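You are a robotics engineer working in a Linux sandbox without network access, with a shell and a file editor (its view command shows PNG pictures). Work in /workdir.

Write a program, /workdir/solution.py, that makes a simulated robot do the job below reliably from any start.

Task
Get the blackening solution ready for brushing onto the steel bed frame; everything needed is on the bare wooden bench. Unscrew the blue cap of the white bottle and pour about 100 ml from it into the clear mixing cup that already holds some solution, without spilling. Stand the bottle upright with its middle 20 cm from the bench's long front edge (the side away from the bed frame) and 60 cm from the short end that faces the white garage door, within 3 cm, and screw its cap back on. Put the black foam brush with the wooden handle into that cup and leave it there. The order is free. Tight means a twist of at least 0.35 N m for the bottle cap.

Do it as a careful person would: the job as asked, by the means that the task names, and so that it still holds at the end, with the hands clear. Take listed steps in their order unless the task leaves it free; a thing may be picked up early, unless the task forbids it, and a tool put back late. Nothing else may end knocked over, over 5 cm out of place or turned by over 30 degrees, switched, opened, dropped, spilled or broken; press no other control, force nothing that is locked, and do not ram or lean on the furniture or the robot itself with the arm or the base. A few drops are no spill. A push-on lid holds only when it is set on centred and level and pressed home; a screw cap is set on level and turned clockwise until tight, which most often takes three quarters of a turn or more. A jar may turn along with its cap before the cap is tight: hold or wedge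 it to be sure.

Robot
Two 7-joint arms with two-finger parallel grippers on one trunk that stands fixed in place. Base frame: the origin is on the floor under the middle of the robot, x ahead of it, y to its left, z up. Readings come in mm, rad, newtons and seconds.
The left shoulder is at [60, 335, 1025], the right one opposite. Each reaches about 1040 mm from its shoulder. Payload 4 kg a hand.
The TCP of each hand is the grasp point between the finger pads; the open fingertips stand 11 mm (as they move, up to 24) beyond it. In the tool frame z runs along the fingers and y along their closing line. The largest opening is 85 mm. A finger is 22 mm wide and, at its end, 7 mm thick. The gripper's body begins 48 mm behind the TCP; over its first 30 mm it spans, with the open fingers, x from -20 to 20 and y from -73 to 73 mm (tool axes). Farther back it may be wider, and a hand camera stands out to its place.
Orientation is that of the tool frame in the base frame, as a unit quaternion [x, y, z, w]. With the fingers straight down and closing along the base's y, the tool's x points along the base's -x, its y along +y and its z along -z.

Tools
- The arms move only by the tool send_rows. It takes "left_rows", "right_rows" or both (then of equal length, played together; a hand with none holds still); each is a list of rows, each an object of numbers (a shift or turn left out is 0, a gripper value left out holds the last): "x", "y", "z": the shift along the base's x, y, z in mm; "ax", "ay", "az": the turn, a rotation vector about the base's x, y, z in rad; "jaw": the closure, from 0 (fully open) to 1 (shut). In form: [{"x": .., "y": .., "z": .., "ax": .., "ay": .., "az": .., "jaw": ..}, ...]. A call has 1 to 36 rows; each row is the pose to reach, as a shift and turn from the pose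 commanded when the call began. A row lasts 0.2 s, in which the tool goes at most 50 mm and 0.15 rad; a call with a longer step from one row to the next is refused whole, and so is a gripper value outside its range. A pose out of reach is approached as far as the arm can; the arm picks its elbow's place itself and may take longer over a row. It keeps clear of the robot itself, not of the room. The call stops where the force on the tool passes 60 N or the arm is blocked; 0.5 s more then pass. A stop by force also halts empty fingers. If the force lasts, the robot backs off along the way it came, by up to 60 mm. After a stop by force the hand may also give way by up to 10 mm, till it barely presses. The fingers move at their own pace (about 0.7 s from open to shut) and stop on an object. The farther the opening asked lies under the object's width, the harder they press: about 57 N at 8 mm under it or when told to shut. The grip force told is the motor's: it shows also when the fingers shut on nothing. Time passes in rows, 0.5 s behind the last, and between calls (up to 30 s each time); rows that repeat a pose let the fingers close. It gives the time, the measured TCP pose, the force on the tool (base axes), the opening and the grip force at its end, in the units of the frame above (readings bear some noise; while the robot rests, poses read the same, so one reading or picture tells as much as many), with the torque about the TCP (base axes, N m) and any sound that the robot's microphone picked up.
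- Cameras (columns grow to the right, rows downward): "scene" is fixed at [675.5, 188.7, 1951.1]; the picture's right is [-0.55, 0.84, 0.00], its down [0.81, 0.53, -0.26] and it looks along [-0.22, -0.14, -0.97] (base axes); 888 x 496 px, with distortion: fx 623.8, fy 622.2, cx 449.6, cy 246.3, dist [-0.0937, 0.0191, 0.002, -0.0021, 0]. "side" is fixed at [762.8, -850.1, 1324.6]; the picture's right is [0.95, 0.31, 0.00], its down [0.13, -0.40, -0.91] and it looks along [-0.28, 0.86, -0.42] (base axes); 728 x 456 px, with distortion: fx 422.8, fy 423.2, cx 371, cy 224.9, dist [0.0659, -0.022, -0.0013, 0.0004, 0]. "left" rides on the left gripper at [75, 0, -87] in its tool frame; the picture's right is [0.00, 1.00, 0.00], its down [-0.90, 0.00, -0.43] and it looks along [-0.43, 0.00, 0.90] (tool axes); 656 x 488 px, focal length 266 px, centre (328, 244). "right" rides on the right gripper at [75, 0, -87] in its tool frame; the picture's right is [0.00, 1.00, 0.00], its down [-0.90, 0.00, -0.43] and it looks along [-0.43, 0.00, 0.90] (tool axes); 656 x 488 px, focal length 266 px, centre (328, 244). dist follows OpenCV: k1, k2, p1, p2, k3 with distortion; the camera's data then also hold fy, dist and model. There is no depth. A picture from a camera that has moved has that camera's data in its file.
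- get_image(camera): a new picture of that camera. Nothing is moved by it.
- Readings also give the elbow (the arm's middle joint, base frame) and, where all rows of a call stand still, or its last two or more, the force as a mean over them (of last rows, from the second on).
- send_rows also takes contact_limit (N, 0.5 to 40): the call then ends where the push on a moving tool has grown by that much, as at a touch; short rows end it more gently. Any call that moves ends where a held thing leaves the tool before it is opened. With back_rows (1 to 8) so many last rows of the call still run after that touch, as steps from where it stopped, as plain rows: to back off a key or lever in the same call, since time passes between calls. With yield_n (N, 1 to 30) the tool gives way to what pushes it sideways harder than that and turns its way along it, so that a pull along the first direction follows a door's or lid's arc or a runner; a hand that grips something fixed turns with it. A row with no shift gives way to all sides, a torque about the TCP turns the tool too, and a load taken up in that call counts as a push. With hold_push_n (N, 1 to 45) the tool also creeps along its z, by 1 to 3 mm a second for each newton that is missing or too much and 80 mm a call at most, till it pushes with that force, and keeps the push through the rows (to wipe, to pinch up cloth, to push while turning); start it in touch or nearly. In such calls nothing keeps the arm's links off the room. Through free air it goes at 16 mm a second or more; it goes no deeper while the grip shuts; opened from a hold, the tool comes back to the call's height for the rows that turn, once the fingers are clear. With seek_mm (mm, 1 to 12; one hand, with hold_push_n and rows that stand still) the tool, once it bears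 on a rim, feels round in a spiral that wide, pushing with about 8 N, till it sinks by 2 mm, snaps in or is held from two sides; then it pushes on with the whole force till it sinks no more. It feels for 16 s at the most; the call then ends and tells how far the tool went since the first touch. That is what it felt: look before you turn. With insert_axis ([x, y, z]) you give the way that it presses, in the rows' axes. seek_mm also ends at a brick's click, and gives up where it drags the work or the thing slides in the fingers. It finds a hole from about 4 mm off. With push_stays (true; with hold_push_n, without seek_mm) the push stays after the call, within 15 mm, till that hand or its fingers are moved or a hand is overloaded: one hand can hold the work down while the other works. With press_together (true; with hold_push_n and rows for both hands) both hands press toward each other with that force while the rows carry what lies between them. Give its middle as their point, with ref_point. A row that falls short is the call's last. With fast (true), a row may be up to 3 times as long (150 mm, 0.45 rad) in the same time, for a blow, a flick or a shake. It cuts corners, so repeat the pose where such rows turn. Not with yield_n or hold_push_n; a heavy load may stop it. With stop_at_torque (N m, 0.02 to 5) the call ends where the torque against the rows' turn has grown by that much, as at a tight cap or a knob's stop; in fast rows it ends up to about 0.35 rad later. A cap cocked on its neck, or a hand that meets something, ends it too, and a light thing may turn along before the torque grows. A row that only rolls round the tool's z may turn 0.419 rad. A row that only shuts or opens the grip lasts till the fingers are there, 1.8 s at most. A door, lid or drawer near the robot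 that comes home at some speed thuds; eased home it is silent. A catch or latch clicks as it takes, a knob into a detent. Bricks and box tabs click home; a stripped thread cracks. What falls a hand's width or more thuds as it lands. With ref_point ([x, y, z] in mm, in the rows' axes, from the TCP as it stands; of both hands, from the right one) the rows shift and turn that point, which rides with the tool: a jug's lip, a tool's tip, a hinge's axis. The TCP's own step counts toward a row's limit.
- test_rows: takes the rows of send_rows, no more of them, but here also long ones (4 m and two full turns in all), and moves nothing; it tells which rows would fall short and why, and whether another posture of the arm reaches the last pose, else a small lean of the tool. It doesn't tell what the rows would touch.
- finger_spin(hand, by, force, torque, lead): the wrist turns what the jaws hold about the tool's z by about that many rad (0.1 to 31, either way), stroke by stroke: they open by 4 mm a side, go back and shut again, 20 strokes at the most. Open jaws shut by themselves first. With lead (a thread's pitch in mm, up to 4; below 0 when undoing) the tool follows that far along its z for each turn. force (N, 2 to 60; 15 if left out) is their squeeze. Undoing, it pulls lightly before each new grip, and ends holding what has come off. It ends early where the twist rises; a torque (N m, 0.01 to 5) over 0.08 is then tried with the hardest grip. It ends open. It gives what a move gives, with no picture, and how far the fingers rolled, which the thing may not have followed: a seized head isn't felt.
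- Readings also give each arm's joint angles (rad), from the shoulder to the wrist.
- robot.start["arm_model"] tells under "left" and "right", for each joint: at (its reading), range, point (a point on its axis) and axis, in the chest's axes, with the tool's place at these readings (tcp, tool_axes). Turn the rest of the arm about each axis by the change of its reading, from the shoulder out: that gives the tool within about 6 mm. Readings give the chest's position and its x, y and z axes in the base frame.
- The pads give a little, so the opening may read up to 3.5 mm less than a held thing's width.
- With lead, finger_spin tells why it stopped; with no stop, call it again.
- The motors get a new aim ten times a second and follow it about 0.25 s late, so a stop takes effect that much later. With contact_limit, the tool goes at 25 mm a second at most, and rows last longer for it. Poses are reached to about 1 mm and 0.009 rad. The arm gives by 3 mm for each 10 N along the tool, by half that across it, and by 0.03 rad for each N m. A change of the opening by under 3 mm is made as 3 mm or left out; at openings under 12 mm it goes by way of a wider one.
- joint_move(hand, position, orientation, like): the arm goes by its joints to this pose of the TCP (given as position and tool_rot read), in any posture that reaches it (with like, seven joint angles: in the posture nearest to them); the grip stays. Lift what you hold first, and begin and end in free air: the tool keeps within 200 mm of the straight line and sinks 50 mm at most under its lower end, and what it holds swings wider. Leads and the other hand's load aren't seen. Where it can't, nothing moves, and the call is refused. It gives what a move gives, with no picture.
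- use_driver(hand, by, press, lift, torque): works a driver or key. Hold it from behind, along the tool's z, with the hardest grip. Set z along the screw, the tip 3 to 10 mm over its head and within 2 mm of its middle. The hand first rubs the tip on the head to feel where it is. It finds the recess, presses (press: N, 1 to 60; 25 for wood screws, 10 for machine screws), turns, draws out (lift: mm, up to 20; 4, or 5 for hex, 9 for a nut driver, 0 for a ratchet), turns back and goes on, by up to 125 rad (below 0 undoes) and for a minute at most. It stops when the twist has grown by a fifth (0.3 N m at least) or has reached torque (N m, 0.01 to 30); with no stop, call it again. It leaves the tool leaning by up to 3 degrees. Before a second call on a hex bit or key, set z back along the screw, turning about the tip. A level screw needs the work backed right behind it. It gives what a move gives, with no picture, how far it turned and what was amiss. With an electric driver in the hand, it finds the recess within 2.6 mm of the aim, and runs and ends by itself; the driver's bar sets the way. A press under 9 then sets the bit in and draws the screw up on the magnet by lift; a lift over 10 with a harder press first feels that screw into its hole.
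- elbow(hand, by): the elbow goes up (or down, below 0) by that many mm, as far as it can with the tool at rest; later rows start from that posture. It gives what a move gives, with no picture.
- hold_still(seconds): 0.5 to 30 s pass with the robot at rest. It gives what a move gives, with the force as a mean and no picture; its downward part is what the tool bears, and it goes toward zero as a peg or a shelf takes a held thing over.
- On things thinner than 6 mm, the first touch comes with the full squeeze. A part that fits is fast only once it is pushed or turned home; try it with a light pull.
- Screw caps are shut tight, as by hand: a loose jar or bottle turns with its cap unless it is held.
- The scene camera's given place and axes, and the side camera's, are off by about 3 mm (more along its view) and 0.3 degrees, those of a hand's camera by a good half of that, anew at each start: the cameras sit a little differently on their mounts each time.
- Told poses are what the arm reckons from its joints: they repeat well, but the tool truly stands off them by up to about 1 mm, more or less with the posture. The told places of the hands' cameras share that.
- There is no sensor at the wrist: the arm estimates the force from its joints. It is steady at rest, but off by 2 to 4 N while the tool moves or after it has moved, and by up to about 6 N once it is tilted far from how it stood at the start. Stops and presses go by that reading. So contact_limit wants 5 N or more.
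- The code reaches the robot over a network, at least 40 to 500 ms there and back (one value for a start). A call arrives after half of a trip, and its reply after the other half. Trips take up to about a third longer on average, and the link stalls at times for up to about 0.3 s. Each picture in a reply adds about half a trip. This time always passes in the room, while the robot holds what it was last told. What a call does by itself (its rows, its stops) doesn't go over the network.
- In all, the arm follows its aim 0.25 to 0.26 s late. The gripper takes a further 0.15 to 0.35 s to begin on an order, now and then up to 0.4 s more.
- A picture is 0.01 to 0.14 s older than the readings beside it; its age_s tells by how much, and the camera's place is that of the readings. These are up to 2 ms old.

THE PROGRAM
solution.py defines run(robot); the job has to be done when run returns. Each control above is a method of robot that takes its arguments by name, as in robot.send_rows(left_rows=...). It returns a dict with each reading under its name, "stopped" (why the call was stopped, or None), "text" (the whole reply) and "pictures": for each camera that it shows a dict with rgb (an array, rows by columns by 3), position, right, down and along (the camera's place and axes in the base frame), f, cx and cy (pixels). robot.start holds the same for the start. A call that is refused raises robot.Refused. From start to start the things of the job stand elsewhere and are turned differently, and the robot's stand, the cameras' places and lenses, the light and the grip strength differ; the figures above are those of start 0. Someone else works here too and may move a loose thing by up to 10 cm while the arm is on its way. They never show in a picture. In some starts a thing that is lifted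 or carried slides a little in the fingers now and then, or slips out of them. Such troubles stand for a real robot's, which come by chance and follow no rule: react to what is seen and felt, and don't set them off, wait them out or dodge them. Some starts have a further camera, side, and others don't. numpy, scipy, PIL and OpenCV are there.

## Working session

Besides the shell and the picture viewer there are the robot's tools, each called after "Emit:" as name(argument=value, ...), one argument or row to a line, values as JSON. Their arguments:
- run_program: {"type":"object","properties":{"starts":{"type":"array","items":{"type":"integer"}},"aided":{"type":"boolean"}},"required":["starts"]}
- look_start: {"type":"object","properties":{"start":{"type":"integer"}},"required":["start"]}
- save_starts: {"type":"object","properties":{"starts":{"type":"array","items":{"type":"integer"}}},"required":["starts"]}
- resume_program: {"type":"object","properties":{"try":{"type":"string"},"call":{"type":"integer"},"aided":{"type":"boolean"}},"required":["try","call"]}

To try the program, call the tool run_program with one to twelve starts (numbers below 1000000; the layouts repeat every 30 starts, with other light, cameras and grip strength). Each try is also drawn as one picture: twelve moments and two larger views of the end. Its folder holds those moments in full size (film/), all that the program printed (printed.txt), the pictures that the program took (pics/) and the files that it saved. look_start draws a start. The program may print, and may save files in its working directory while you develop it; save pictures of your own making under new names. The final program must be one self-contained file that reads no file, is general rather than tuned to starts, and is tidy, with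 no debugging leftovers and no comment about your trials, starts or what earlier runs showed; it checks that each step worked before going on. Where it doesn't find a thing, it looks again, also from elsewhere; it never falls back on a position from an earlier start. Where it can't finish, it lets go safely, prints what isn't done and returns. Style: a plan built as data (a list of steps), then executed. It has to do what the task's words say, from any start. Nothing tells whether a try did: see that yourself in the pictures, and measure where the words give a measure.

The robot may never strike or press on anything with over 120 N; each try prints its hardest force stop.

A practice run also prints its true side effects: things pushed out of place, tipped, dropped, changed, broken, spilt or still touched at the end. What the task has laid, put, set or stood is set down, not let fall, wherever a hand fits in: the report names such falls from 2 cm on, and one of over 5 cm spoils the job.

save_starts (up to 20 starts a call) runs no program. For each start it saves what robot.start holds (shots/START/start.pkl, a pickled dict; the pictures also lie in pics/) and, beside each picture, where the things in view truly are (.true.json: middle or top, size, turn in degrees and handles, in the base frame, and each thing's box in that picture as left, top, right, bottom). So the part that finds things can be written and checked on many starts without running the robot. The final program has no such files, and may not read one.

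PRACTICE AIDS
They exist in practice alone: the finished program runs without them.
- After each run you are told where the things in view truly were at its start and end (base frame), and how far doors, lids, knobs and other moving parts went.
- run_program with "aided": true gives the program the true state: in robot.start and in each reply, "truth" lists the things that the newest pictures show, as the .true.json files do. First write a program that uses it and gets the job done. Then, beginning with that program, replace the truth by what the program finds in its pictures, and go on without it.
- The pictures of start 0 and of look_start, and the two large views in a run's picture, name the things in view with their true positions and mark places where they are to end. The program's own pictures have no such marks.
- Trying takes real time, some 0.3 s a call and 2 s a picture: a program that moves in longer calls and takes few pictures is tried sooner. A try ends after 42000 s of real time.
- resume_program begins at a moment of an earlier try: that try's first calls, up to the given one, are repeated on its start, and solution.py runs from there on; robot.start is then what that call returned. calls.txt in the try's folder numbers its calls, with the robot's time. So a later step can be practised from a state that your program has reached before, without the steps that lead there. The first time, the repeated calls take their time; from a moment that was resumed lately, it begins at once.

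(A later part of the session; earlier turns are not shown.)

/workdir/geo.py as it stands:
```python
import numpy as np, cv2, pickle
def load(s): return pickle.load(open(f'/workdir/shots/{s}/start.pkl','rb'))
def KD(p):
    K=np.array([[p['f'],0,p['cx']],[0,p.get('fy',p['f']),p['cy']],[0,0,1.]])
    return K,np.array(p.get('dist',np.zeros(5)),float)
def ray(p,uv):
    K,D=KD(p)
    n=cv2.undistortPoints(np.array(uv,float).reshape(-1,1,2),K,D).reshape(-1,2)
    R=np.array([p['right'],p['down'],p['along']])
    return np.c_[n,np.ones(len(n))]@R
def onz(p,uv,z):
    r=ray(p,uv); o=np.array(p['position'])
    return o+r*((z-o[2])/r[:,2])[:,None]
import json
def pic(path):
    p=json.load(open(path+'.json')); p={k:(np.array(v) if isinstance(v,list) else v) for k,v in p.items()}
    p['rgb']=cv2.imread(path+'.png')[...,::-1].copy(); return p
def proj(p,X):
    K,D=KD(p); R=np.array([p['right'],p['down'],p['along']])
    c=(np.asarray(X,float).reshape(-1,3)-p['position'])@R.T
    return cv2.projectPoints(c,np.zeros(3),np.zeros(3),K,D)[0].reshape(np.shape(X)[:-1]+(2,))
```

View /workdir/runs/010_start28/film.png

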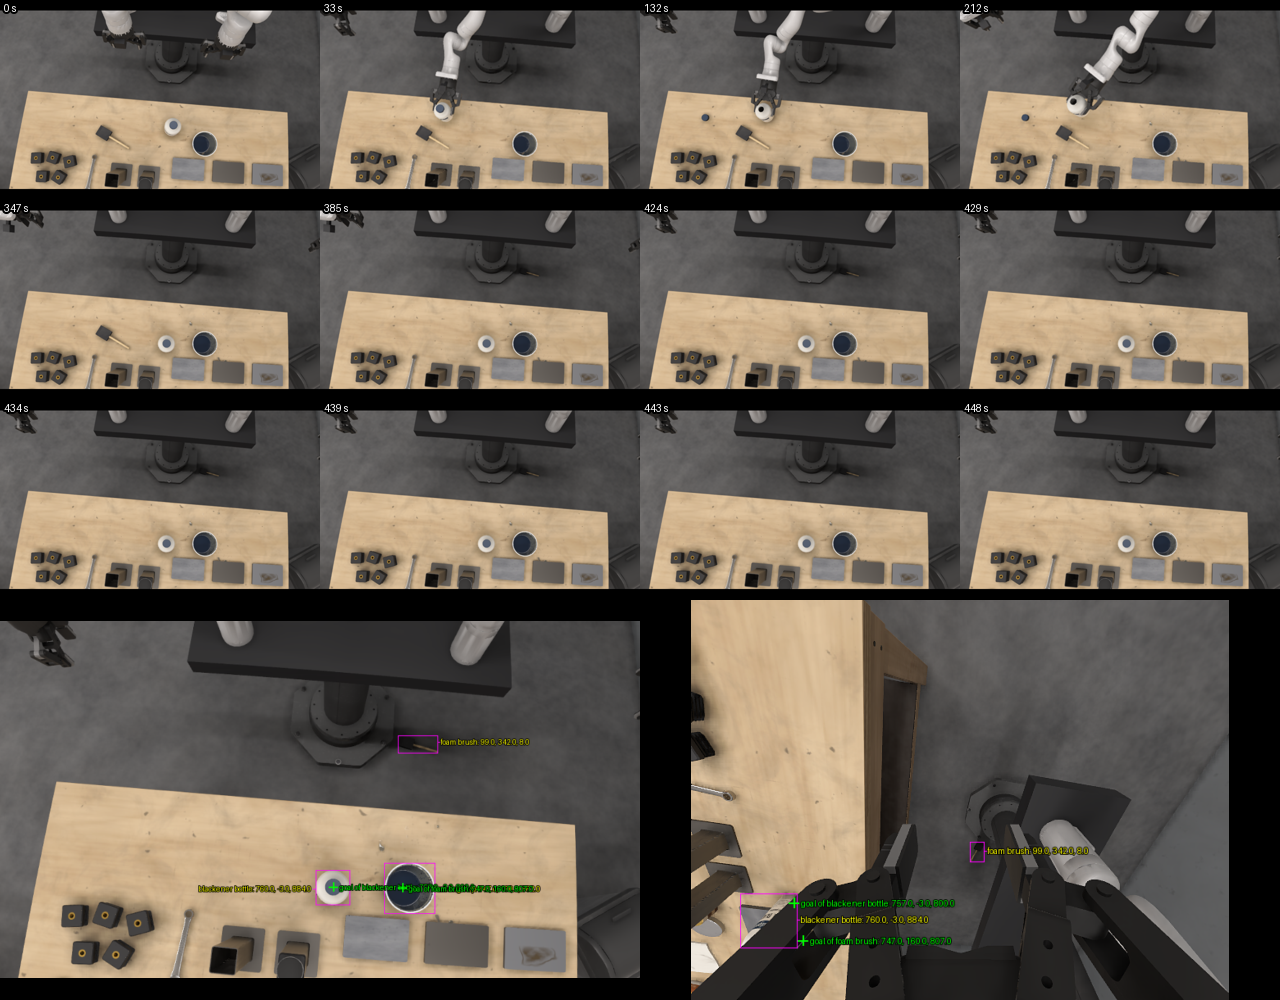

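```bash
cd /workdir && for s in 28 10 12 25; do echo "## $s"; grep -n "" runs/010_start$s/calls.txt | awk -F: '{print $2}' | awk '$2>340 && $2<420' | tr '\n' ';' | cut -c1-1800; echo; done; cat dev/mont.py; cat dev/crop.py
```

```text
## 28
152 342.7 s joint_move;153 347.3 s joint_move;154 347.5 s get_image;155 347.9 s get_image;156 350.3 s send_rows;157 353.8 s joint_move;158 354.0 s get_image;159 356.4 s send_rows;160 359.1 s send_rows;161 359.3 s get_image;162 362.0 s send_rows;163 363.9 s send_rows;164 365.6 s send_rows;165 368.6 s joint_move;166 372.9 s joint_move;167 373.1 s get_image;168 373.4 s get_image;169 373.8 s get_image;170 376.1 s send_rows;171 376.3 s get_image;172 376.8 s get_image;173 382.1 s joint_move;174 382.4 s get_image;175 383.1 s get_image;176 384.2 s get_image;177 384.5 s get_image;178 384.9 s get_image;179 385.3 s get_image;180 385.7 s get_image;181 386.1 s get_image;182 388.9 s joint_move;183 389.1 s get_image;184 391.9 s joint_move;185 394.7 s joint_move;186 397.3 s joint_move;187 397.5 s get_image;188 400.4 s joint_move;189 403.1 s joint_move;190 405.7 s joint_move;191 405.9 s get_image;192 408.7 s joint_move;193 411.3 s joint_move;194 413.9 s joint_move;195 414.1 s get_image;196 416.9 s joint_move;197 419.5 s joint_move;198 419.7 s get_image;

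## 10
132 340.8 s finger_spin;133 342.3 s send_rows;134 344.5 s send_rows;135 344.9 s get_image;136 346.8 s send_rows;137 350.3 s joint_move;138 350.7 s get_image;139 352.0 s get_image;140 354.1 s send_rows;141 357.3 s send_rows;142 357.6 s get_image;143 359.9 s send_rows;144 363.3 s send_rows;145 365.1 s send_rows;146 367.3 s send_rows;147 367.7 s get_image;148 370.2 s send_rows;149 375.0 s joint_move;150 379.7 s joint_move;151 380.0 s get_image;152 380.7 s get_image;153 383.4 s send_rows;154 387.7 s joint_move;155 389.1 s send_rows;156 389.5 s get_image;157 392.2 s send_rows;158 395.0 s send_rows;159 395.4 s get_image;160 397.9 s send_rows;161 400.1 s send_rows;162 403.1 s send_rows;163 406.2 s joint_move;164 406.6 s get_image;165 407.2 s get_image;166 407.7 s get_image;167 410.4 s send_rows;168 410.8 s get_image;169 411.4 s get_image;170 415.4 s joint_move;171 415.8 s get_image;172 416.7 s get_image;

## 12
153 341.3 s send_rows;154 343.4 s send_rows;155 343.5 s get_image;156 345.4 s send_rows;157 350.0 s joint_move;158 354.6 s joint_move;159 354.7 s get_image;160 355.0 s get_image;161 357.1 s send_rows;162 359.8 s joint_move;163 359.9 s get_image;164 362.2 s send_rows;165 364.6 s send_rows;166 364.7 s get_image;167 367.0 s send_rows;168 369.0 s send_rows;169 371.6 s send_rows;170 373.5 s joint_move;171 373.6 s get_image;172 373.8 s get_image;173 373.9 s get_image;174 375.9 s send_rows;175 375.9 s get_image;176 376.3 s get_image;177 379.6 s joint_move;178 379.8 s get_image;179 384.6 s joint_move;180 389.1 s joint_move;181 390.7 s send_rows;182 391.0 s get_image;183 392.7 s send_rows;184 392.8 s get_image;185 394.5 s send_rows;186 394.6 s get_image;187 397.4 s send_rows;188 397.5 s get_image;189 399.8 s send_rows;190 401.2 s send_rows;191 401.3 s get_image;192 403.1 s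 send_rows;193 405.6 s send_rows;194 407.2 s send_rows;195 409.2 s send_rows;196 409.3 s get_image;197 411.4 s send_rows;198 415.9 s joint_move;

## 25
155 342.1 s joint_move;156 342.3 s get_image;157 342.7 s get_image;158 345.1 s send_rows;159 352.1 s joint_move;160 352.3 s get_image;161 354.5 s send_rows;162 357.0 s send_rows;163 357.1 s get_image;164 359.6 s send_rows;165 361.2 s send_rows;166 361.4 s get_image;167 361.7 s get_image;168 362.0 s get_image;169 364.2 s send_rows;170 364.3 s get_image;171 364.8 s get_image;172 367.2 s send_rows;173 368.5 s send_rows;174 369.5 s joint_move;175 369.6 s get_image;176 371.9 s send_rows;177 374.4 s send_rows;178 374.5 s get_image;179 374.8 s get_image;180 375.1 s get_image;181 375.4 s get_image;182 375.7 s get_image;183 376.1 s get_image;184 378.1 s send_rows;185 379.8 s send_rows;186 381.7 s joint_move;187 381.8 s get_image;188 384.1 s send_rows;189 386.6 s send_rows;190 386.7 s get_image;191 389.1 s send_rows;192 390.9 s send_rows;193 393.1 s joint_move;194 393.3 s get_image;195 393.5 s get_image;196 393.8 s get_image;197 395.8 s send_rows;198 395.9 s get_image;199 396.3 s get_image;200 398.6 s send_rows;201 401.0 s joint_move;202 402.3 s send_rows;203 402.5 s get_image;204 404.7 s send_rows;205 407.2 s send_rows;206 407.3 s get_image;207 409.7 s send_rows;208 412.0 s send_rows;209 412.1 s get_image;210 412.4 s get_image;211 412.7 s get_image;212 414.9 s send_rows;213 415.0 s get_image;214 415.3 s get_image;215 417.6 s send_rows;216 419.3 s send_rows;

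import sys, cv2, numpy as np
def mont(files,out,cols=3,size=(656,488)):
    ims=[]
    for f in files:
        im=cv2.imread(f); s=min(size[0]/im.shape[1],size[1]/im.shape[0])
        im=cv2.resize(im,None,fx=s,fy=s,interpolation=cv2.INTER_AREA)
        c=np.zeros((size[1],size[0],3),np.uint8); c[:im.shape[0],:im.shape[1]]=im[:size[1],:size[0]]
        cv2.putText(c,f.split('/')[-1][:-4],(5,18),0,0.6,(0,255,255),2); ims.append(c)
    while len(ims)%cols: ims.append(np.zeros_like(ims[0]))
    cv2.imwrite(out,np.vstack([np.hstack(ims[i:i+cols]) for i in range(0,len(ims),cols)]))
if __name__=='__main__': mont(sys.argv[2:],'/workdir/pics/z.png',int(sys.argv[1]))
import sys; sys.path.insert(0,'/workdir')
import cv2, numpy as np, glob
from geo import pic, proj
def crops(files, X, half=70, out=260, cols=5, upright=True, name='/workdir/pics/z.png'):
    ims=[]
    for f in files:
        f=f[:-4] if f.endswith('.png') else f
        p=pic(f); X=np.array(X,float); u=proj(p,X); v=proj(p,X+[0,0,5]); d=v-u
        ang=np.degrees(np.arctan2(d[0],-d[1])) if upright else 0
        h=half*p['f']/np.linalg.norm(X-p['position'])
        M=cv2.getRotationMatrix2D((float(u[0]),float(u[1])),ang,out/2/h); M[:,2]+=out/2-u
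        im=cv2.warpAffine(p['rgb'][...,::-1].copy(),M,(out,out),flags=cv2.INTER_CUBIC)
        cv2.putText(im,f.split('/')[-1],(3,14),0,0.45,(0,255,255),1); ims.append(im)
    while len(ims)%cols: ims.append(np.zeros_like(ims[0]))
    cv2.imwrite(name,np.vstack([np.hstack(ims[i:i+cols]) for i in range(0,len(ims),cols)]))
if __name__=='__main__':
    run,cam,a,b=sys.argv[1:5]; X=eval(sys.argv[5]); kw=eval('dict(%s)'%(sys.argv[6] if len(sys.argv)>6 else ''))
    fs=[f for f in sorted(glob.glob(f'/workdir/runs/{run}/pics/*_{cam}.png')) if int(a)<=int(f.split('/')[-1][:3])<=int(b)]
    crops(fs,X,**kw)
```

```bash
cd /workdir && python dev/mont.py 3 runs/010_start28/pics/161_right.png runs/010_start28/pics/168_right.png runs/010_start28/pics/169_scene.png runs/010_start10/pics/159_right.png runs/010_start10/pics/165_right.png runs/010_start10/pics/166_scene.png; ls runs/010_start28/pics | grep png | tail -32 | head -12; ls runs/010_start10/pics | grep png | grep -E '^1[56]'
```

```text
236_left.png
237_right.png
238_scene.png
239_scene.png
240_scene.png
241_scene.png
242_side.png
243_left.png
244_right.png
245_scene.png
246_scene.png
247_scene.png
151_left.png
153_right.png
161_left.png
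164_left.png
165_scene.png
168_left.png[ WARN:0@0.009] global loadsave.cpp:275 findDecoder imread_('runs/010_start28/pics/161_right.png'): can't open/read file: check file path/integrity
Traceback (most recent call last):
  File "/workdir/dev/mont.py", line 11, in <module>
    if __name__=='__main__': mont(sys.argv[2:],'/workdir/pics/z.png',int(sys.argv[1]))
                             ~~~~^^^^^^^^^^^^^^^^^^^^^^^^^^^^^^^^^^^^^^^^^^^^^^^^^^^^^
  File "/workdir/dev/mont.py", line 5, in mont
    im=cv2.imread(f); s=min(size[0]/im.shape[1],size[1]/im.shape[0])
                                    ^^^^^^^^
AttributeError: 'NoneType' object has no attribute 'shape'
```

View /workdir/pics/z.png

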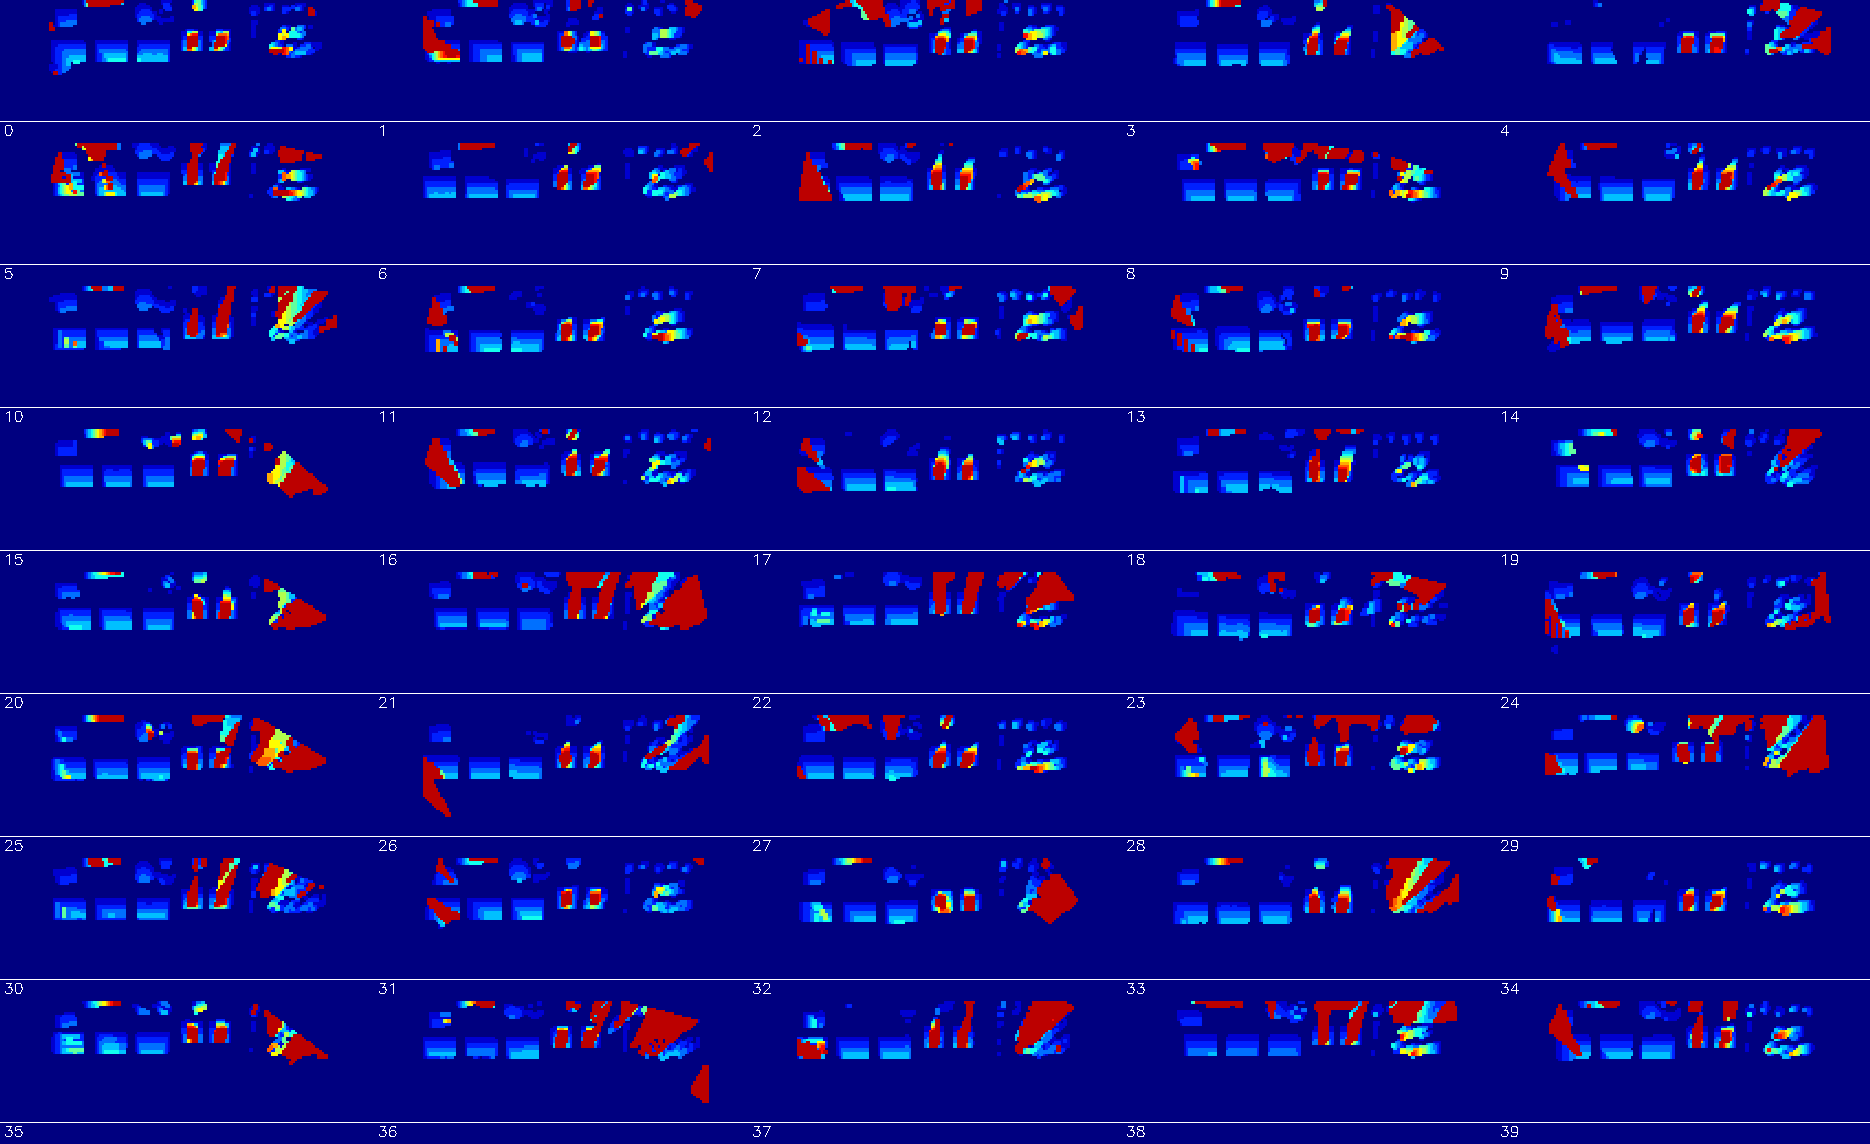

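```bash
cd /workdir && for s in 28 10 12 25; do echo "## $s"; ls runs/010_start$s/pics | grep png | awk -F_ '$1>150 && $1<215' | tr '\n' ' '; echo; done; cat runs/010_start28/pics/168_left.json 2>/dev/null | head -c 600
```

```text
## 28
152_right.png 155_left.png 157_right.png 162_left.png 165_left.png 166_scene.png 169_left.png 174_left.png 179_scene.png 180_scene.png 183_right.png 186_right.png 193_left.png 194_right.png 195_scene.png 197_scene.png 198_scene.png 200_scene.png 201_side.png 202_left.png 203_right.png 204_scene.png 205_scene.png 206_scene.png 207_side.png 209_left.png 213_left.png 
## 10
151_left.png 153_right.png 161_left.png 164_left.png 165_scene.png 168_left.png 173_left.png 178_scene.png 179_scene.png 183_right.png 186_right.png 192_left.png 193_right.png 194_scene.png 196_scene.png 197_scene.png 199_scene.png 200_side.png 202_left.png 206_left.png 211_right.png 
## 12
151_right.png 155_right.png 157_right.png 161_left.png 164_right.png 169_left.png 171_left.png 172_scene.png 175_left.png 180_left.png 185_scene.png 186_scene.png 189_right.png 192_right.png 197_left.png 198_right.png 200_scene.png 202_scene.png 203_scene.png 205_scene.png 209_left.png 211_left.png 213_left.png 
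## 25
151_right.png 154_right.png 157_left.png 159_right.png 164_left.png 167_left.png 168_scene.png 171_left.png 176_left.png 181_scene.png 182_scene.png 185_right.png 188_right.png 192_left.png 193_right.png 194_scene.png 196_scene.png 197_scene.png 201_right.png 204_right.png 205_left.png 206_right.png 207_scene.png 208_scene.png 209_scene.png 213_right.png 
```

```bash
cd /workdir && python dev/mont.py 3 runs/010_start28/pics/186_right.png runs/010_start28/pics/194_right.png runs/010_start28/pics/195_scene.png runs/010_start10/pics/186_right.png runs/010_start10/pics/193_right.png runs/010_start10/pics/194_scene.png
```

```text
(no output)
```

View /workdir/pics/z.png

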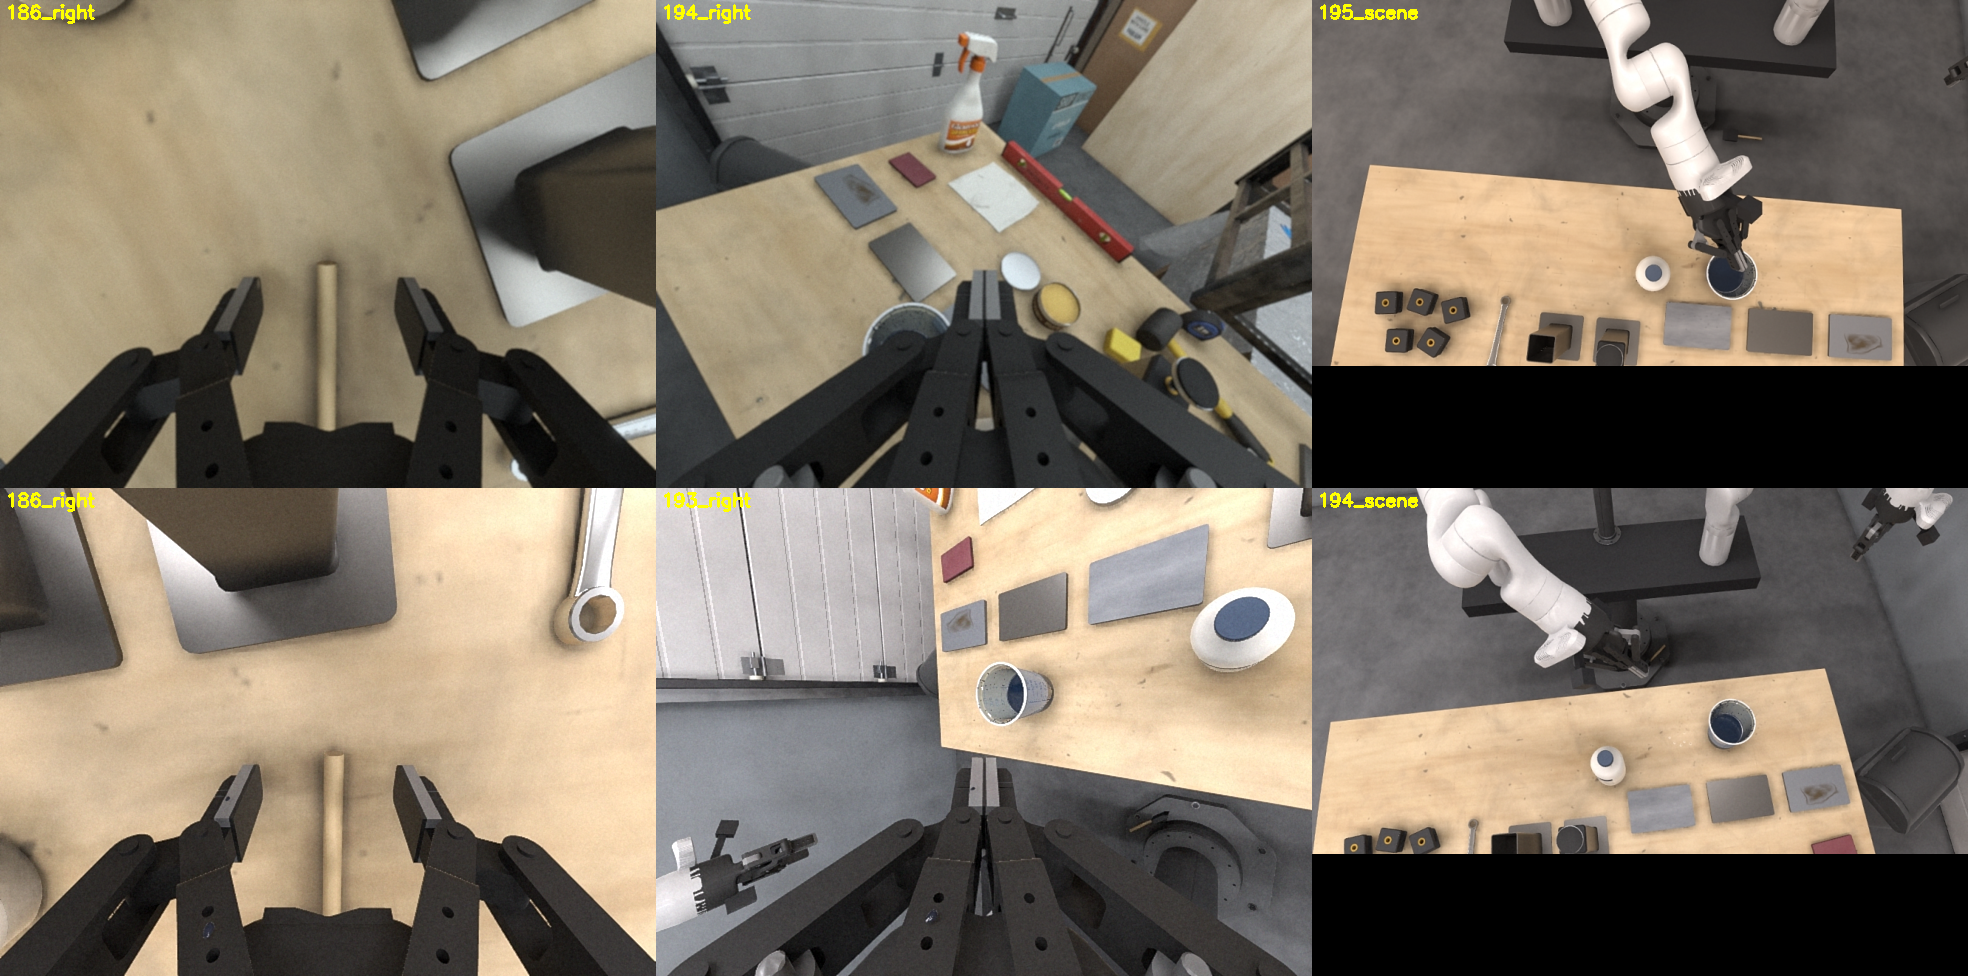

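```bash
cd /workdir && for d in runs/009_start12 runs/009_start15 runs/009_start19 runs/009_start20 runs/010_start12 runs/010_start10 runs/010_start25 runs/010_start28 runs/010_start27 runs/010_start3 runs/010_start5; do echo "## $d"; grep -E "^held|^cap in hand|=====|TROUBLE" $d/notes.txt | sed -e 's/t [0-9]* ===== \(....\).*/|\1/' -e 's/^held \(\[.*\]\).*/B\1/' -e 's/^cap in hand \(\[.*\]\).*/C\1/' -e 's/TROUBLE.*/!T/' | tr -s ' ' | tr '\n' ' ' | sed 's/\(\.[0-9]\)[0-9] /\1 /g' | cut -c1-900; echo; done
```

```text
## runs/009_start12
|find |unsc B[ 0.7 0.5 -0.1 0.08] B[ 3.3 -0.6 -2.4 0.03] B[ 1.7 0.3 -3.7 0.02] B[0.4 0.5 2.0 0.04] B[ 3.8 -0.0 0.7 0.01] B[ 3.1 -0.1 0.9 -0. ] C[-3.4 -1. 4.8] |pour B[ 3.8 -0.1 0.8 -0. ] B[-0.0 -0.3 -0.7 -0. ] B[ 0.2 -0.2 -0.8 -0. ] B[-0.3 -0.4 -0.6 -0. ] B[-0.3 0.2 -0.0 -0.01] B[-0.0 0.7 -0.1 -0.01] B[-0.0 0.1 -0.0 -0.01] |scre B[-0.6 -0.7 -0.6 -0.01] B[-2.7 -0.3 -3.4 -0.03] B[3.2 0.0 1.1 0.01] B[ 8.5 -0.2 -0.6 -0.01] C[ 6.2 -0.7 -5.5 ] C[-5.7 0.5 13.34] C[-6.0 0.2 14.06] C[-5.8 -0.0 13.82] B[-3.8 -1.5 12.8 -0.06] !T |scre B[ 8.7 0.1 -0.7 0. ] !T |scre B[14.2 -0.2 -0.8 0.16] !T |scre B[12.4 -0.0 -0.1 0.04] B[14.2 0.0 -0.8 0.1 ] B[11.7 -0.1 -1.4 0.02] B[ 6.1 0.0 -2.4 0.01] !T |scre B[ 5.7 0.1 -2.6 0. ] B[ 6.6 0.1 -2.8 0. ] B[ 2.6 0.0 -1.5 0.02] B[ 8.2 0.2 -2.3 0.02] !T |scre B[ 8.5 0.2 -2.3 0.02] B[ 8.7 0.5 -2.5 0.02] B[ 1.4 -0.8 -1.2 0.01] B[ 7.3 0.3 -2.3 0.01] !T |scre B[ 7.9 0.0 -2.5 

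## runs/009_start15
|find |unsc B[-0.6 0.0 0.4 0.05] B[ 1.5 1.4 -1.3 0.03] B[ 1.0 1.6 -5.9 0.03] B[0.9 1.1 2.8 0.05] B[4.1 1.7 1.7 0.04] B[ 1.4 1.6 2.1 -0. ] C[-1.2 2.6 2.02] |pour B[ 1.4 1.6 2.1 -0. ] B[-3.1 0.8 -2.6 -0.04] B[-1.7 0.7 -2.8 -0.02] B[-5.9 0.6 -8.0 -0.06] B[-6.2 0.6 -7.6 -0.06] B[-6.2 0.7 -7.6 -0.06] B[-6.5 1.0 -7.5 -0.06] B[-5.6 0.8 -8.1 -0.06] |scre B[-5.8 0.6 -7.6 -0.06] B[-10.0 0.5 -13.3 -0.12] B[-0.2 0.4 0.8 0.01] B[ 4.3 0.9 0.1 -0. ] C[0.9 2.3 1.5 ] C[-0.6 1.5 6.6 ] C[-1.0 1.5 6.64] C[-0.9 1.9 2.98] B[12.3 0.8 2.1 0.08] |stan B[4.9 0.9 0.1 0.01] B[ 5. 0.9 -0.2 0.02] |put  |see  

## runs/009_start19
|find |unsc B[-2.3 0.1 0.5 0.06] B[ 2.2 0.6 -1.0 0.03] B[-0.4 0.7 -0.7 0.01] C[-2.0 -0.1 4.3 ] |pour B[-0.0 0.7 -0.8 0.01] B[ 0.0 0.5 -0.9 0.01] B[ 0.2 0.7 -0.5 0.01] B[0.1 1.4 0.3 0.01] B[-0.9 1.6 0.2 0. ] B[0.4 1.3 0.4 0. ] B[ 0.3 1.5 -0.2 -0. ] B[-0.4 1.2 0.5 0.01] |scre B[ 0.2 0.4 -1.0 0.01] B[-0.5 0.4 -1. 0.01] B[-5.0 1.4 1.3 -0.01] B[ 7.8 1.0 0.4 -0.01] C[-2.7 1. 6.22] C[-3.8 2. 6.3] C[-2.4 2.9 6.18] C[-3.7 2.4 6.1 ] B[20.7 -4.5 8.3 -0. ] |stan B[ 8.9 0.9 -0.0 0.03] B[ 6.6 1.4 -4.5 0.03] |put  !T |put  |see  

## runs/009_start20
|find |unsc B[-1.5 0.0 6. 0.1 ] B[ 0.4 -0.3 6.1 -0.04] B[ 1.6 -0.2 5.2 0.02] B[-3.0 -0.1 5.4 0.04] B[ 1.2 -0.2 3.9 0.03] B[ 1.9 -0.4 3.7 0.05] C[-2.8 0. -0.5] |pour B[ 2.0 -0.3 3.8 0.06] B[-2.4 -0.5 -7.2 -0.05] B[-3.4 -0.3 -7.1 -0.07] B[-2.8 -0.4 -6.5 -0.06] B[-3.2 0.2 -6.4 -0.06] B[-2.6 0.1 -6.5 -0.06] B[-2.6 -0.0 -6.2 -0.06] B[-2.8 -0.1 -6.5 -0.06] |scre B[-1.5 -0.4 -7.2 -0.06] B[-1.8 -0.3 -7.2 -0.06] B[-4.7 0.2 8.7 -0. ] B[ 3.5 0.7 8.4 -0.01] C[-2.8 0.1 5.04] C[-3.5 1.3 1.78] C[-3.4 1.1 1.32] C[-3.3 1.1 -1.88] B[-10.8 0.2 6.1 -0.23] |stan B[ 0.7 0.3 9.7 -0.07] B[-0.1 0.1 9.7 -0.08] |put  |see  

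## runs/010_start12
|find |unsc B[ 2.8 -0.8 0.1 0.09] B[ 5.2 -0.4 -1.6 0.03] B[ 5.1 0.0 -1.5 0.03] B[-2.5 0. 0.2 0.06] B[ 0.9 -0.6 -1.1 0.04] B[-0.2 -0.5 -0.8 -0. ] C[-1.9 0.0 1.53] |pour B[-0.4 -0.5 -0.8 -0. ] B[-4.1 -0.3 -2.1 -0.02] B[-4.6 -0.5 -2.3 -0.02] B[-4.7 -0.2 -1.5 -0.02] B[-3.9 0.7 -1.4 -0.03] B[-4.4 0.3 -1.4 -0.03] B[-4. 0.0 -1.4 -0.03] |scre B[-3.9 -0.7 -2.7 -0.02] B[-4.1 -0.7 -2.6 -0.02] B[-10.6 -0.2 -8.5 -0.05] B[-3.2 0.6 2.2 -0. ] B[ 3.1 -0.5 1.1 0. ] C[-2.2 -0.2 2.46] C[-2.3 0.4 3.33] C[-2.4 0.2 2.6 ] C[-2.9 -0.1 3.92] |stan B[ 3.6 -0.5 0.8 0.03] B[-1.8 -0.0 -4.1 -0.02] |put  !T |put  B[-2.5 -0.3 0.2 0.03] B[ 3.3 -0.3 -2.4 0.04] B[ 3.1 -0.3 -2.2 0.03] !T |put  !T |put  !T |put  !T |put  !T |put  !T |put  !T |see  B[-0.1 -0.7 -0.5 0.06] B[ 2.6 -0.0 -2.7 0.03] B[ 3.0 0.0 -3.0 0.03] 

## runs/010_start10
|find |unsc B[-1.2 0.6 2.0 0.07] B[ 1.6 -0.4 0.6 0.02] B[ 1.7 -0.6 0.8 0.02] B[-1.4 -0.2 5.7 0.09] B[ 1.1 -0.4 4.1 0.03] B[ 0.2 -0.4 4.5 0. ] C[-1.1 1.2 3.59] |pour B[ 0.1 -0.5 4.5 -0. ] B[-1.1 -0.9 0.9 -0.01] B[-1.7 -0.8 0.7 -0.02] B[-1.2 -0.3 1.1 -0.02] B[-1.1 -0.2 1.4 -0.03] B[-1.2 -0.5 1.4 -0.01] B[-11.2 -0.1 -1.7 -0.06] |scre B[-11.5 -0.7 -2.6 -0.06] B[-11.6 -0.7 -2.4 -0.06] B[-11.7 -0.7 -1.7 -0.06] B[ 0.5 -1.4 2.0 0.07] B[ 3.5 -0.7 1.0 0.01] C[-1.2 1.4 3.48] C[-2.7 1.2 -1.4 ] C[-3.0 0.9 -0.35] C[-2.6 1.4 -0.51] |stan B[ 4.1 -0.6 1.1 0.01] B[ 4.7 -0.7 0.7 0.03] |put  !T |put  !T |put  !T |put  !T |put  !T |put  !T |put  !T |put  !T |see  

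## runs/010_start25
|find |unsc B[-0.9 0.5 1.7 0.04] B[ 3.1 1.5 0.4 -0.03] B[-13.7 1.7 -11.2 -0.19] B[-2.2 0.4 0.9 0.08] B[ 0.5 1.5 -0.5 0.04] B[ 0.1 1.4 -0.1 0.01] C[ 0.0 -0.1 -0.21] |pour B[ 0.0 1.4 -0.1 0.01] B[-3.2 1.2 -4.2 -0.01] B[-2.6 1.2 -4.4 -0.01] B[-4.9 1.4 -7.6 -0.02] B[-5.3 0.8 -7.6 -0.03] B[-4.9 0.8 -7.7 -0.03] B[-5.4 1.1 -7.8 -0.03] |scre B[-5.3 1.2 -6.7 -0.02] B[-5.4 1.2 -6.7 -0.02] B[-5.3 1.0 -7.3 -0.02] B[1.3 1.8 0.4 0.02] B[ 5.1 1.6 -0.7 0. ] C[ 1.4 -1.1 4.47] C[ 2.2 -1.0 4.32] C[ 2.4 -1.2 4.86] C[ 2.2 -1.5 4.82] |stan B[ 6.8 1.9 -0.8 0.04] B[ 7.2 1.1 -1.0 0.03] |put  !T |put  !T |put  !T |put  !T |put  |see  

## runs/010_start28
|find |unsc B[ 2.1 0.4 -0.7 0.11] B[ 4.2 1.2 -2.1 0.04] B[ 3.5 1.1 -2.1 0.04] B[-1.6 0.6 -0.8 0.07] B[ 0.9 1.3 -2.0 0.05] B[ 0.2 1.1 -1.7 0.01] C[-1.4 1.4 2.67] |pour B[ 0.2 1.2 -1.7 0.01] B[-2.9 0.3 -3.3 -0. ] B[-1.6 1.0 -3.2 0.01] B[-2.0 0.5 -3.2 0. ] B[-7.7 1.0 -8.5 -0.03] B[-6.8 0.8 -8.5 -0.04] B[-6.9 0.8 -8.3 -0.03] |scre B[-10.9 0.4 -14.3 -0.09] B[-10.9 0.4 -14.2 -0.09] B[-10.7 0.3 -14.6 -0.09] B[-6.2 0.7 -1.1 0.02] B[ 5.3 0.8 -2.0 0.02] C[-1.3 1.9 3.86] C[-3.1 2.0 4.72] C[-3.1 1.3 4.47] C[-3.0 2.1 4.45] |stan B[ 5.0 0.8 -2.2 0.03] B[ 5.6 0.6 -5.0 0.04] |put  !T |put  !T |put  !T |put  !T |put  !T |put  !T |put  !T |put  !T |see  

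## runs/010_start27
|find |unsc B[ 0.7 -0.6 -0.8 0.08] B[ 2.5 -1.3 -1.3 -0.06] B[ 1.3 -1.8 -3.7 0.01] B[-0.0 -2.3 -1.3 0.05] B[ 3.3 -1.7 -3.1 0.03] B[ 3.8 -1.6 -2.8 0.01] C[-1.1 -3.3 -1.89] |pour B[ 3.4 -1.5 -2.9 0. ] B[ 1.8 -0.8 -3.2 -0. ] B[ 1.1 -0.2 -3.0 -0. ] B[ 2.4 -0.7 -3.5 0.01] B[ 2.8 -0.5 -3.5 -0. ] B[ 1.5 -0.9 -3.5 -0. ] B[ 1.2 -0.8 -3.2 0. ] |scre B[ 0.9 -0.5 -2.7 -0. ] B[ 0.9 -0.6 -2.8 -0. ] B[-1.1 -0.5 -2.6 -0.01] B[-0.1 0.0 2.3 0.07] B[ 3.6 -0.0 0.6 0.02] C[-0.5 -2.9 1.82] C[ 0.7 -2.8 1.53] C[ 0.2 -2.7 1.69] C[ 0.5 -2.8 1.65] |stan B[ 4.1 -0.3 0.5 0.03] B[ 4.1 -1.2 0.7 0.02] |put  |see  

## runs/010_start3
|find |unsc B[-3.3 0.1 1.6 0.06] B[-0.3 -0.2 0.2 0.03] B[-0.5 0.0 -0.2 0.03] B[-1.1 0.4 1.7 0.05] B[ 1.9 0.0 -0.0 0.03] B[ 1.5 -0.0 0.2 0.01] C[0.7 1.8 2.82] |pour B[ 1.3 -0.0 0.2 0.01] B[ 1.5 -0.5 0.5 -0. ] B[1.4 0.1 0.5 0. ] B[1.1 0.3 0.0 0. ] B[ 0.5 -0.2 0.2 0.01] B[ 0.9 -0.4 -0.0 0.01] B[ 0.7 -0.2 0.3 -0.01] |scre B[ 1.8 -0.1 1.0 0.01] B[1.4 0.1 0.8 0.01] B[ 0.7 -0.2 0.4 -0. ] B[-2.1 -0.2 0.6 0.01] B[ 1.6 -0.1 0.2 -0. ] C[2.9 1.6 2.38] C[2.3 1.2 1.89] C[2.3 1.7 2.7 ] C[1.0 1.1 3.59] |stan B[2.2 0.1 0.5 0.02] B[2.2 0.2 0.7 0.02] |put  |see  

## runs/010_start5
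|find |unsc B[-3.2 0.6 1.2 0.05] B[ 1.8 0.0 -1.2 0.04] B[-0.1 0.1 -1.0 -0.01] B[-1.4 0.2 0.6 0.05] B[ 1.8 -0.0 -1.1 0.03] B[ 0.4 -0.0 -0.5 -0.02] C[ 0.0 -0.8 0.26] |pour B[ 0.5 0.0 -0.6 -0. ] B[ 0.8 0.2 -0.2 -0. ] B[ 0.9 0.4 -0.9 0. ] B[ 1.6 0.1 -0.9 0.01] B[ 1.8 -0.0 -1.1 -0. ] B[ 2.1 0.2 -0.9 -0.01] B[ 0.7 0.2 -1.2 0.01] |scre B[ 0.7 0.0 -1.0 -0. ] B[ 0.9 -0.0 -1.0 0. ] B[ 0.5 0.6 -1.0 -0. ] B[-2.6 -0. 0.6 0.02] B[ 3.2 0.3 -0.3 0.01] C[ 1.5 -1.7 1.7 ] C[ 0.8 -1.8 3.13] C[ 0.8 -1.7 2.76] C[ 0.6 -1.9 2.23] |stan B[ 3.4 0.5 -0.5 0.03] B[ 3.4 0.0 -0.3 0.03] |put  |see  
```

```bash
cd /workdir && grep -l "held thing left" runs/*/printed.txt; echo; grep -h "^dipped [TF]" runs/009*/notes.txt runs/010*/notes.txt runs/008*/notes.txt | head -40; for d in runs/009_start12 runs/009_start19; do grep -B3 -A1 "left the tool" $d/notes.txt | grep -v "^right short" | cut -c1-220 | head -12; done
```

```text
runs/008_start0/printed.txt
runs/009_start12/printed.txt
runs/009_start19/printed.txt
runs/010_start10/printed.txt
runs/010_start12/printed.txt
runs/010_start25/printed.txt
runs/010_start28/printed.txt

dipped False [0.3  0.62 0.39] 10.1
dipped False [-0.11  0.    1.8 ] 9.9
dipped False [-0.38  0.9   0.  ] 10.1
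dipped False [ 0.16 -0.1   0.2 ] 9.9
dipped False [-0.35  0.1   1.8 ] 10.1
dipped False [-0.22  0.51  2.7 ] 10.1
dipped False [ 1.03 -0.4   4.71] 10.1
dipped False [-0.34  0.18  0.1 ] 9.5
dipped False [-0.44  0.45 -0.1 ] 9.5
dipped False [ 0.7   0.89 -0.2 ] 9.9
dipped False [0.19 0.14 0.2 ] 9.9
dipped False [-0.14  0.13  1.  ] 9.9
dipped False [-0.04 -0.31  1.6 ] 10.1
dipped False [ 0.35  0.2  -0.3 ] 9.9
dipped False [0.48 0.14 0.6 ] 9.9
dipped False [-0.09  0.9   5.1 ] 10.1
dipped False [-0.07 -0.73  1.9 ] 9.7
dipped False [ 0.65  0.65 -0.01] 10.0
dipped False [-0.64  0.21  0.5 ] 9.9
dipped False [-0.05 -0.19 -0.61] 9.9
dipped False [ 0.04 -0.15  1.4 ] 10.1
dipped False [0.45 0.56 0.4 ] 9.5
dipped False [ 0.27 -0.07 -0.1 ] 10.1
dipped False [-0.49  0.17  1.29] 10.0
dipped False [ 0.11 -0.22  0.7 ] 9.5
brush width 10.1 [ 748.5 -317.8  829. ]
dip right 0.1775306369410254 3.9793506945470716 0.0
right travel [ 679.8   396.18 1110.51] cost 1.27 180.0 50.0 2 [ 0.88  1.07 -0.    0.94 -0.06 -0.67  0.06]
right stopped: stopped in row 6 (right hand): the held thing left the tool; the commanded pose is now the measured one [ 748.4 -317.8 1018.9] [-0.3  0.9  2.2]
right joints allow a turn about the tool's z of: [3.142, -3.316]
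chest position: [0.1, 0.1, 1024.9]
chest axes: [[1.0, 0.0, 0.0], [0.0, 1.0, 0.0], [0.0, 0.0, 1.0]]
stopped in row 6 (right hand): the held thing left the tool; the commanded pose is now the measured one
TROUBLE the right hand did not get there (stopped in row 6 (right hand): the held thing left the tool; the commanded pose is now the measured one)
t 570 ===== put the brush into the cup
brush width 10.1 [ 468.9 -580.1  826.9]
dip right 0.10441001057909353 4.1887902047863905 0.0
right travel [ 592.24   21.12 1112.5 ] cost 1.20 110.0 50.0 2 [ 0.22  0.45 -0.    1.99  0.96 -1.12 -0.56]
right stopped: stopped in row 5 (right hand): the held thing left the tool; the commanded pose is now the measured one [ 469.  -580.2  977.7] [-0.5  0.5 -0.8]
right joints allow a turn about the tool's z of: [2.094, -5.76]
chest position: [-0.1, -0.0, 1024.6]
chest axes: [[1.0, 0.0, 0.0], [0.0, 1.0, 0.0], [0.0, 0.0, 1.0]]
stopped in row 5 (right hand): the held thing left the tool; the commanded pose is now the measured one
TROUBLE the right hand did not get there (stopped in row 5 (right hand): the held thing left the tool; the commanded pose is now the measured one)
t 394 ===== put the brush into the cup
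```

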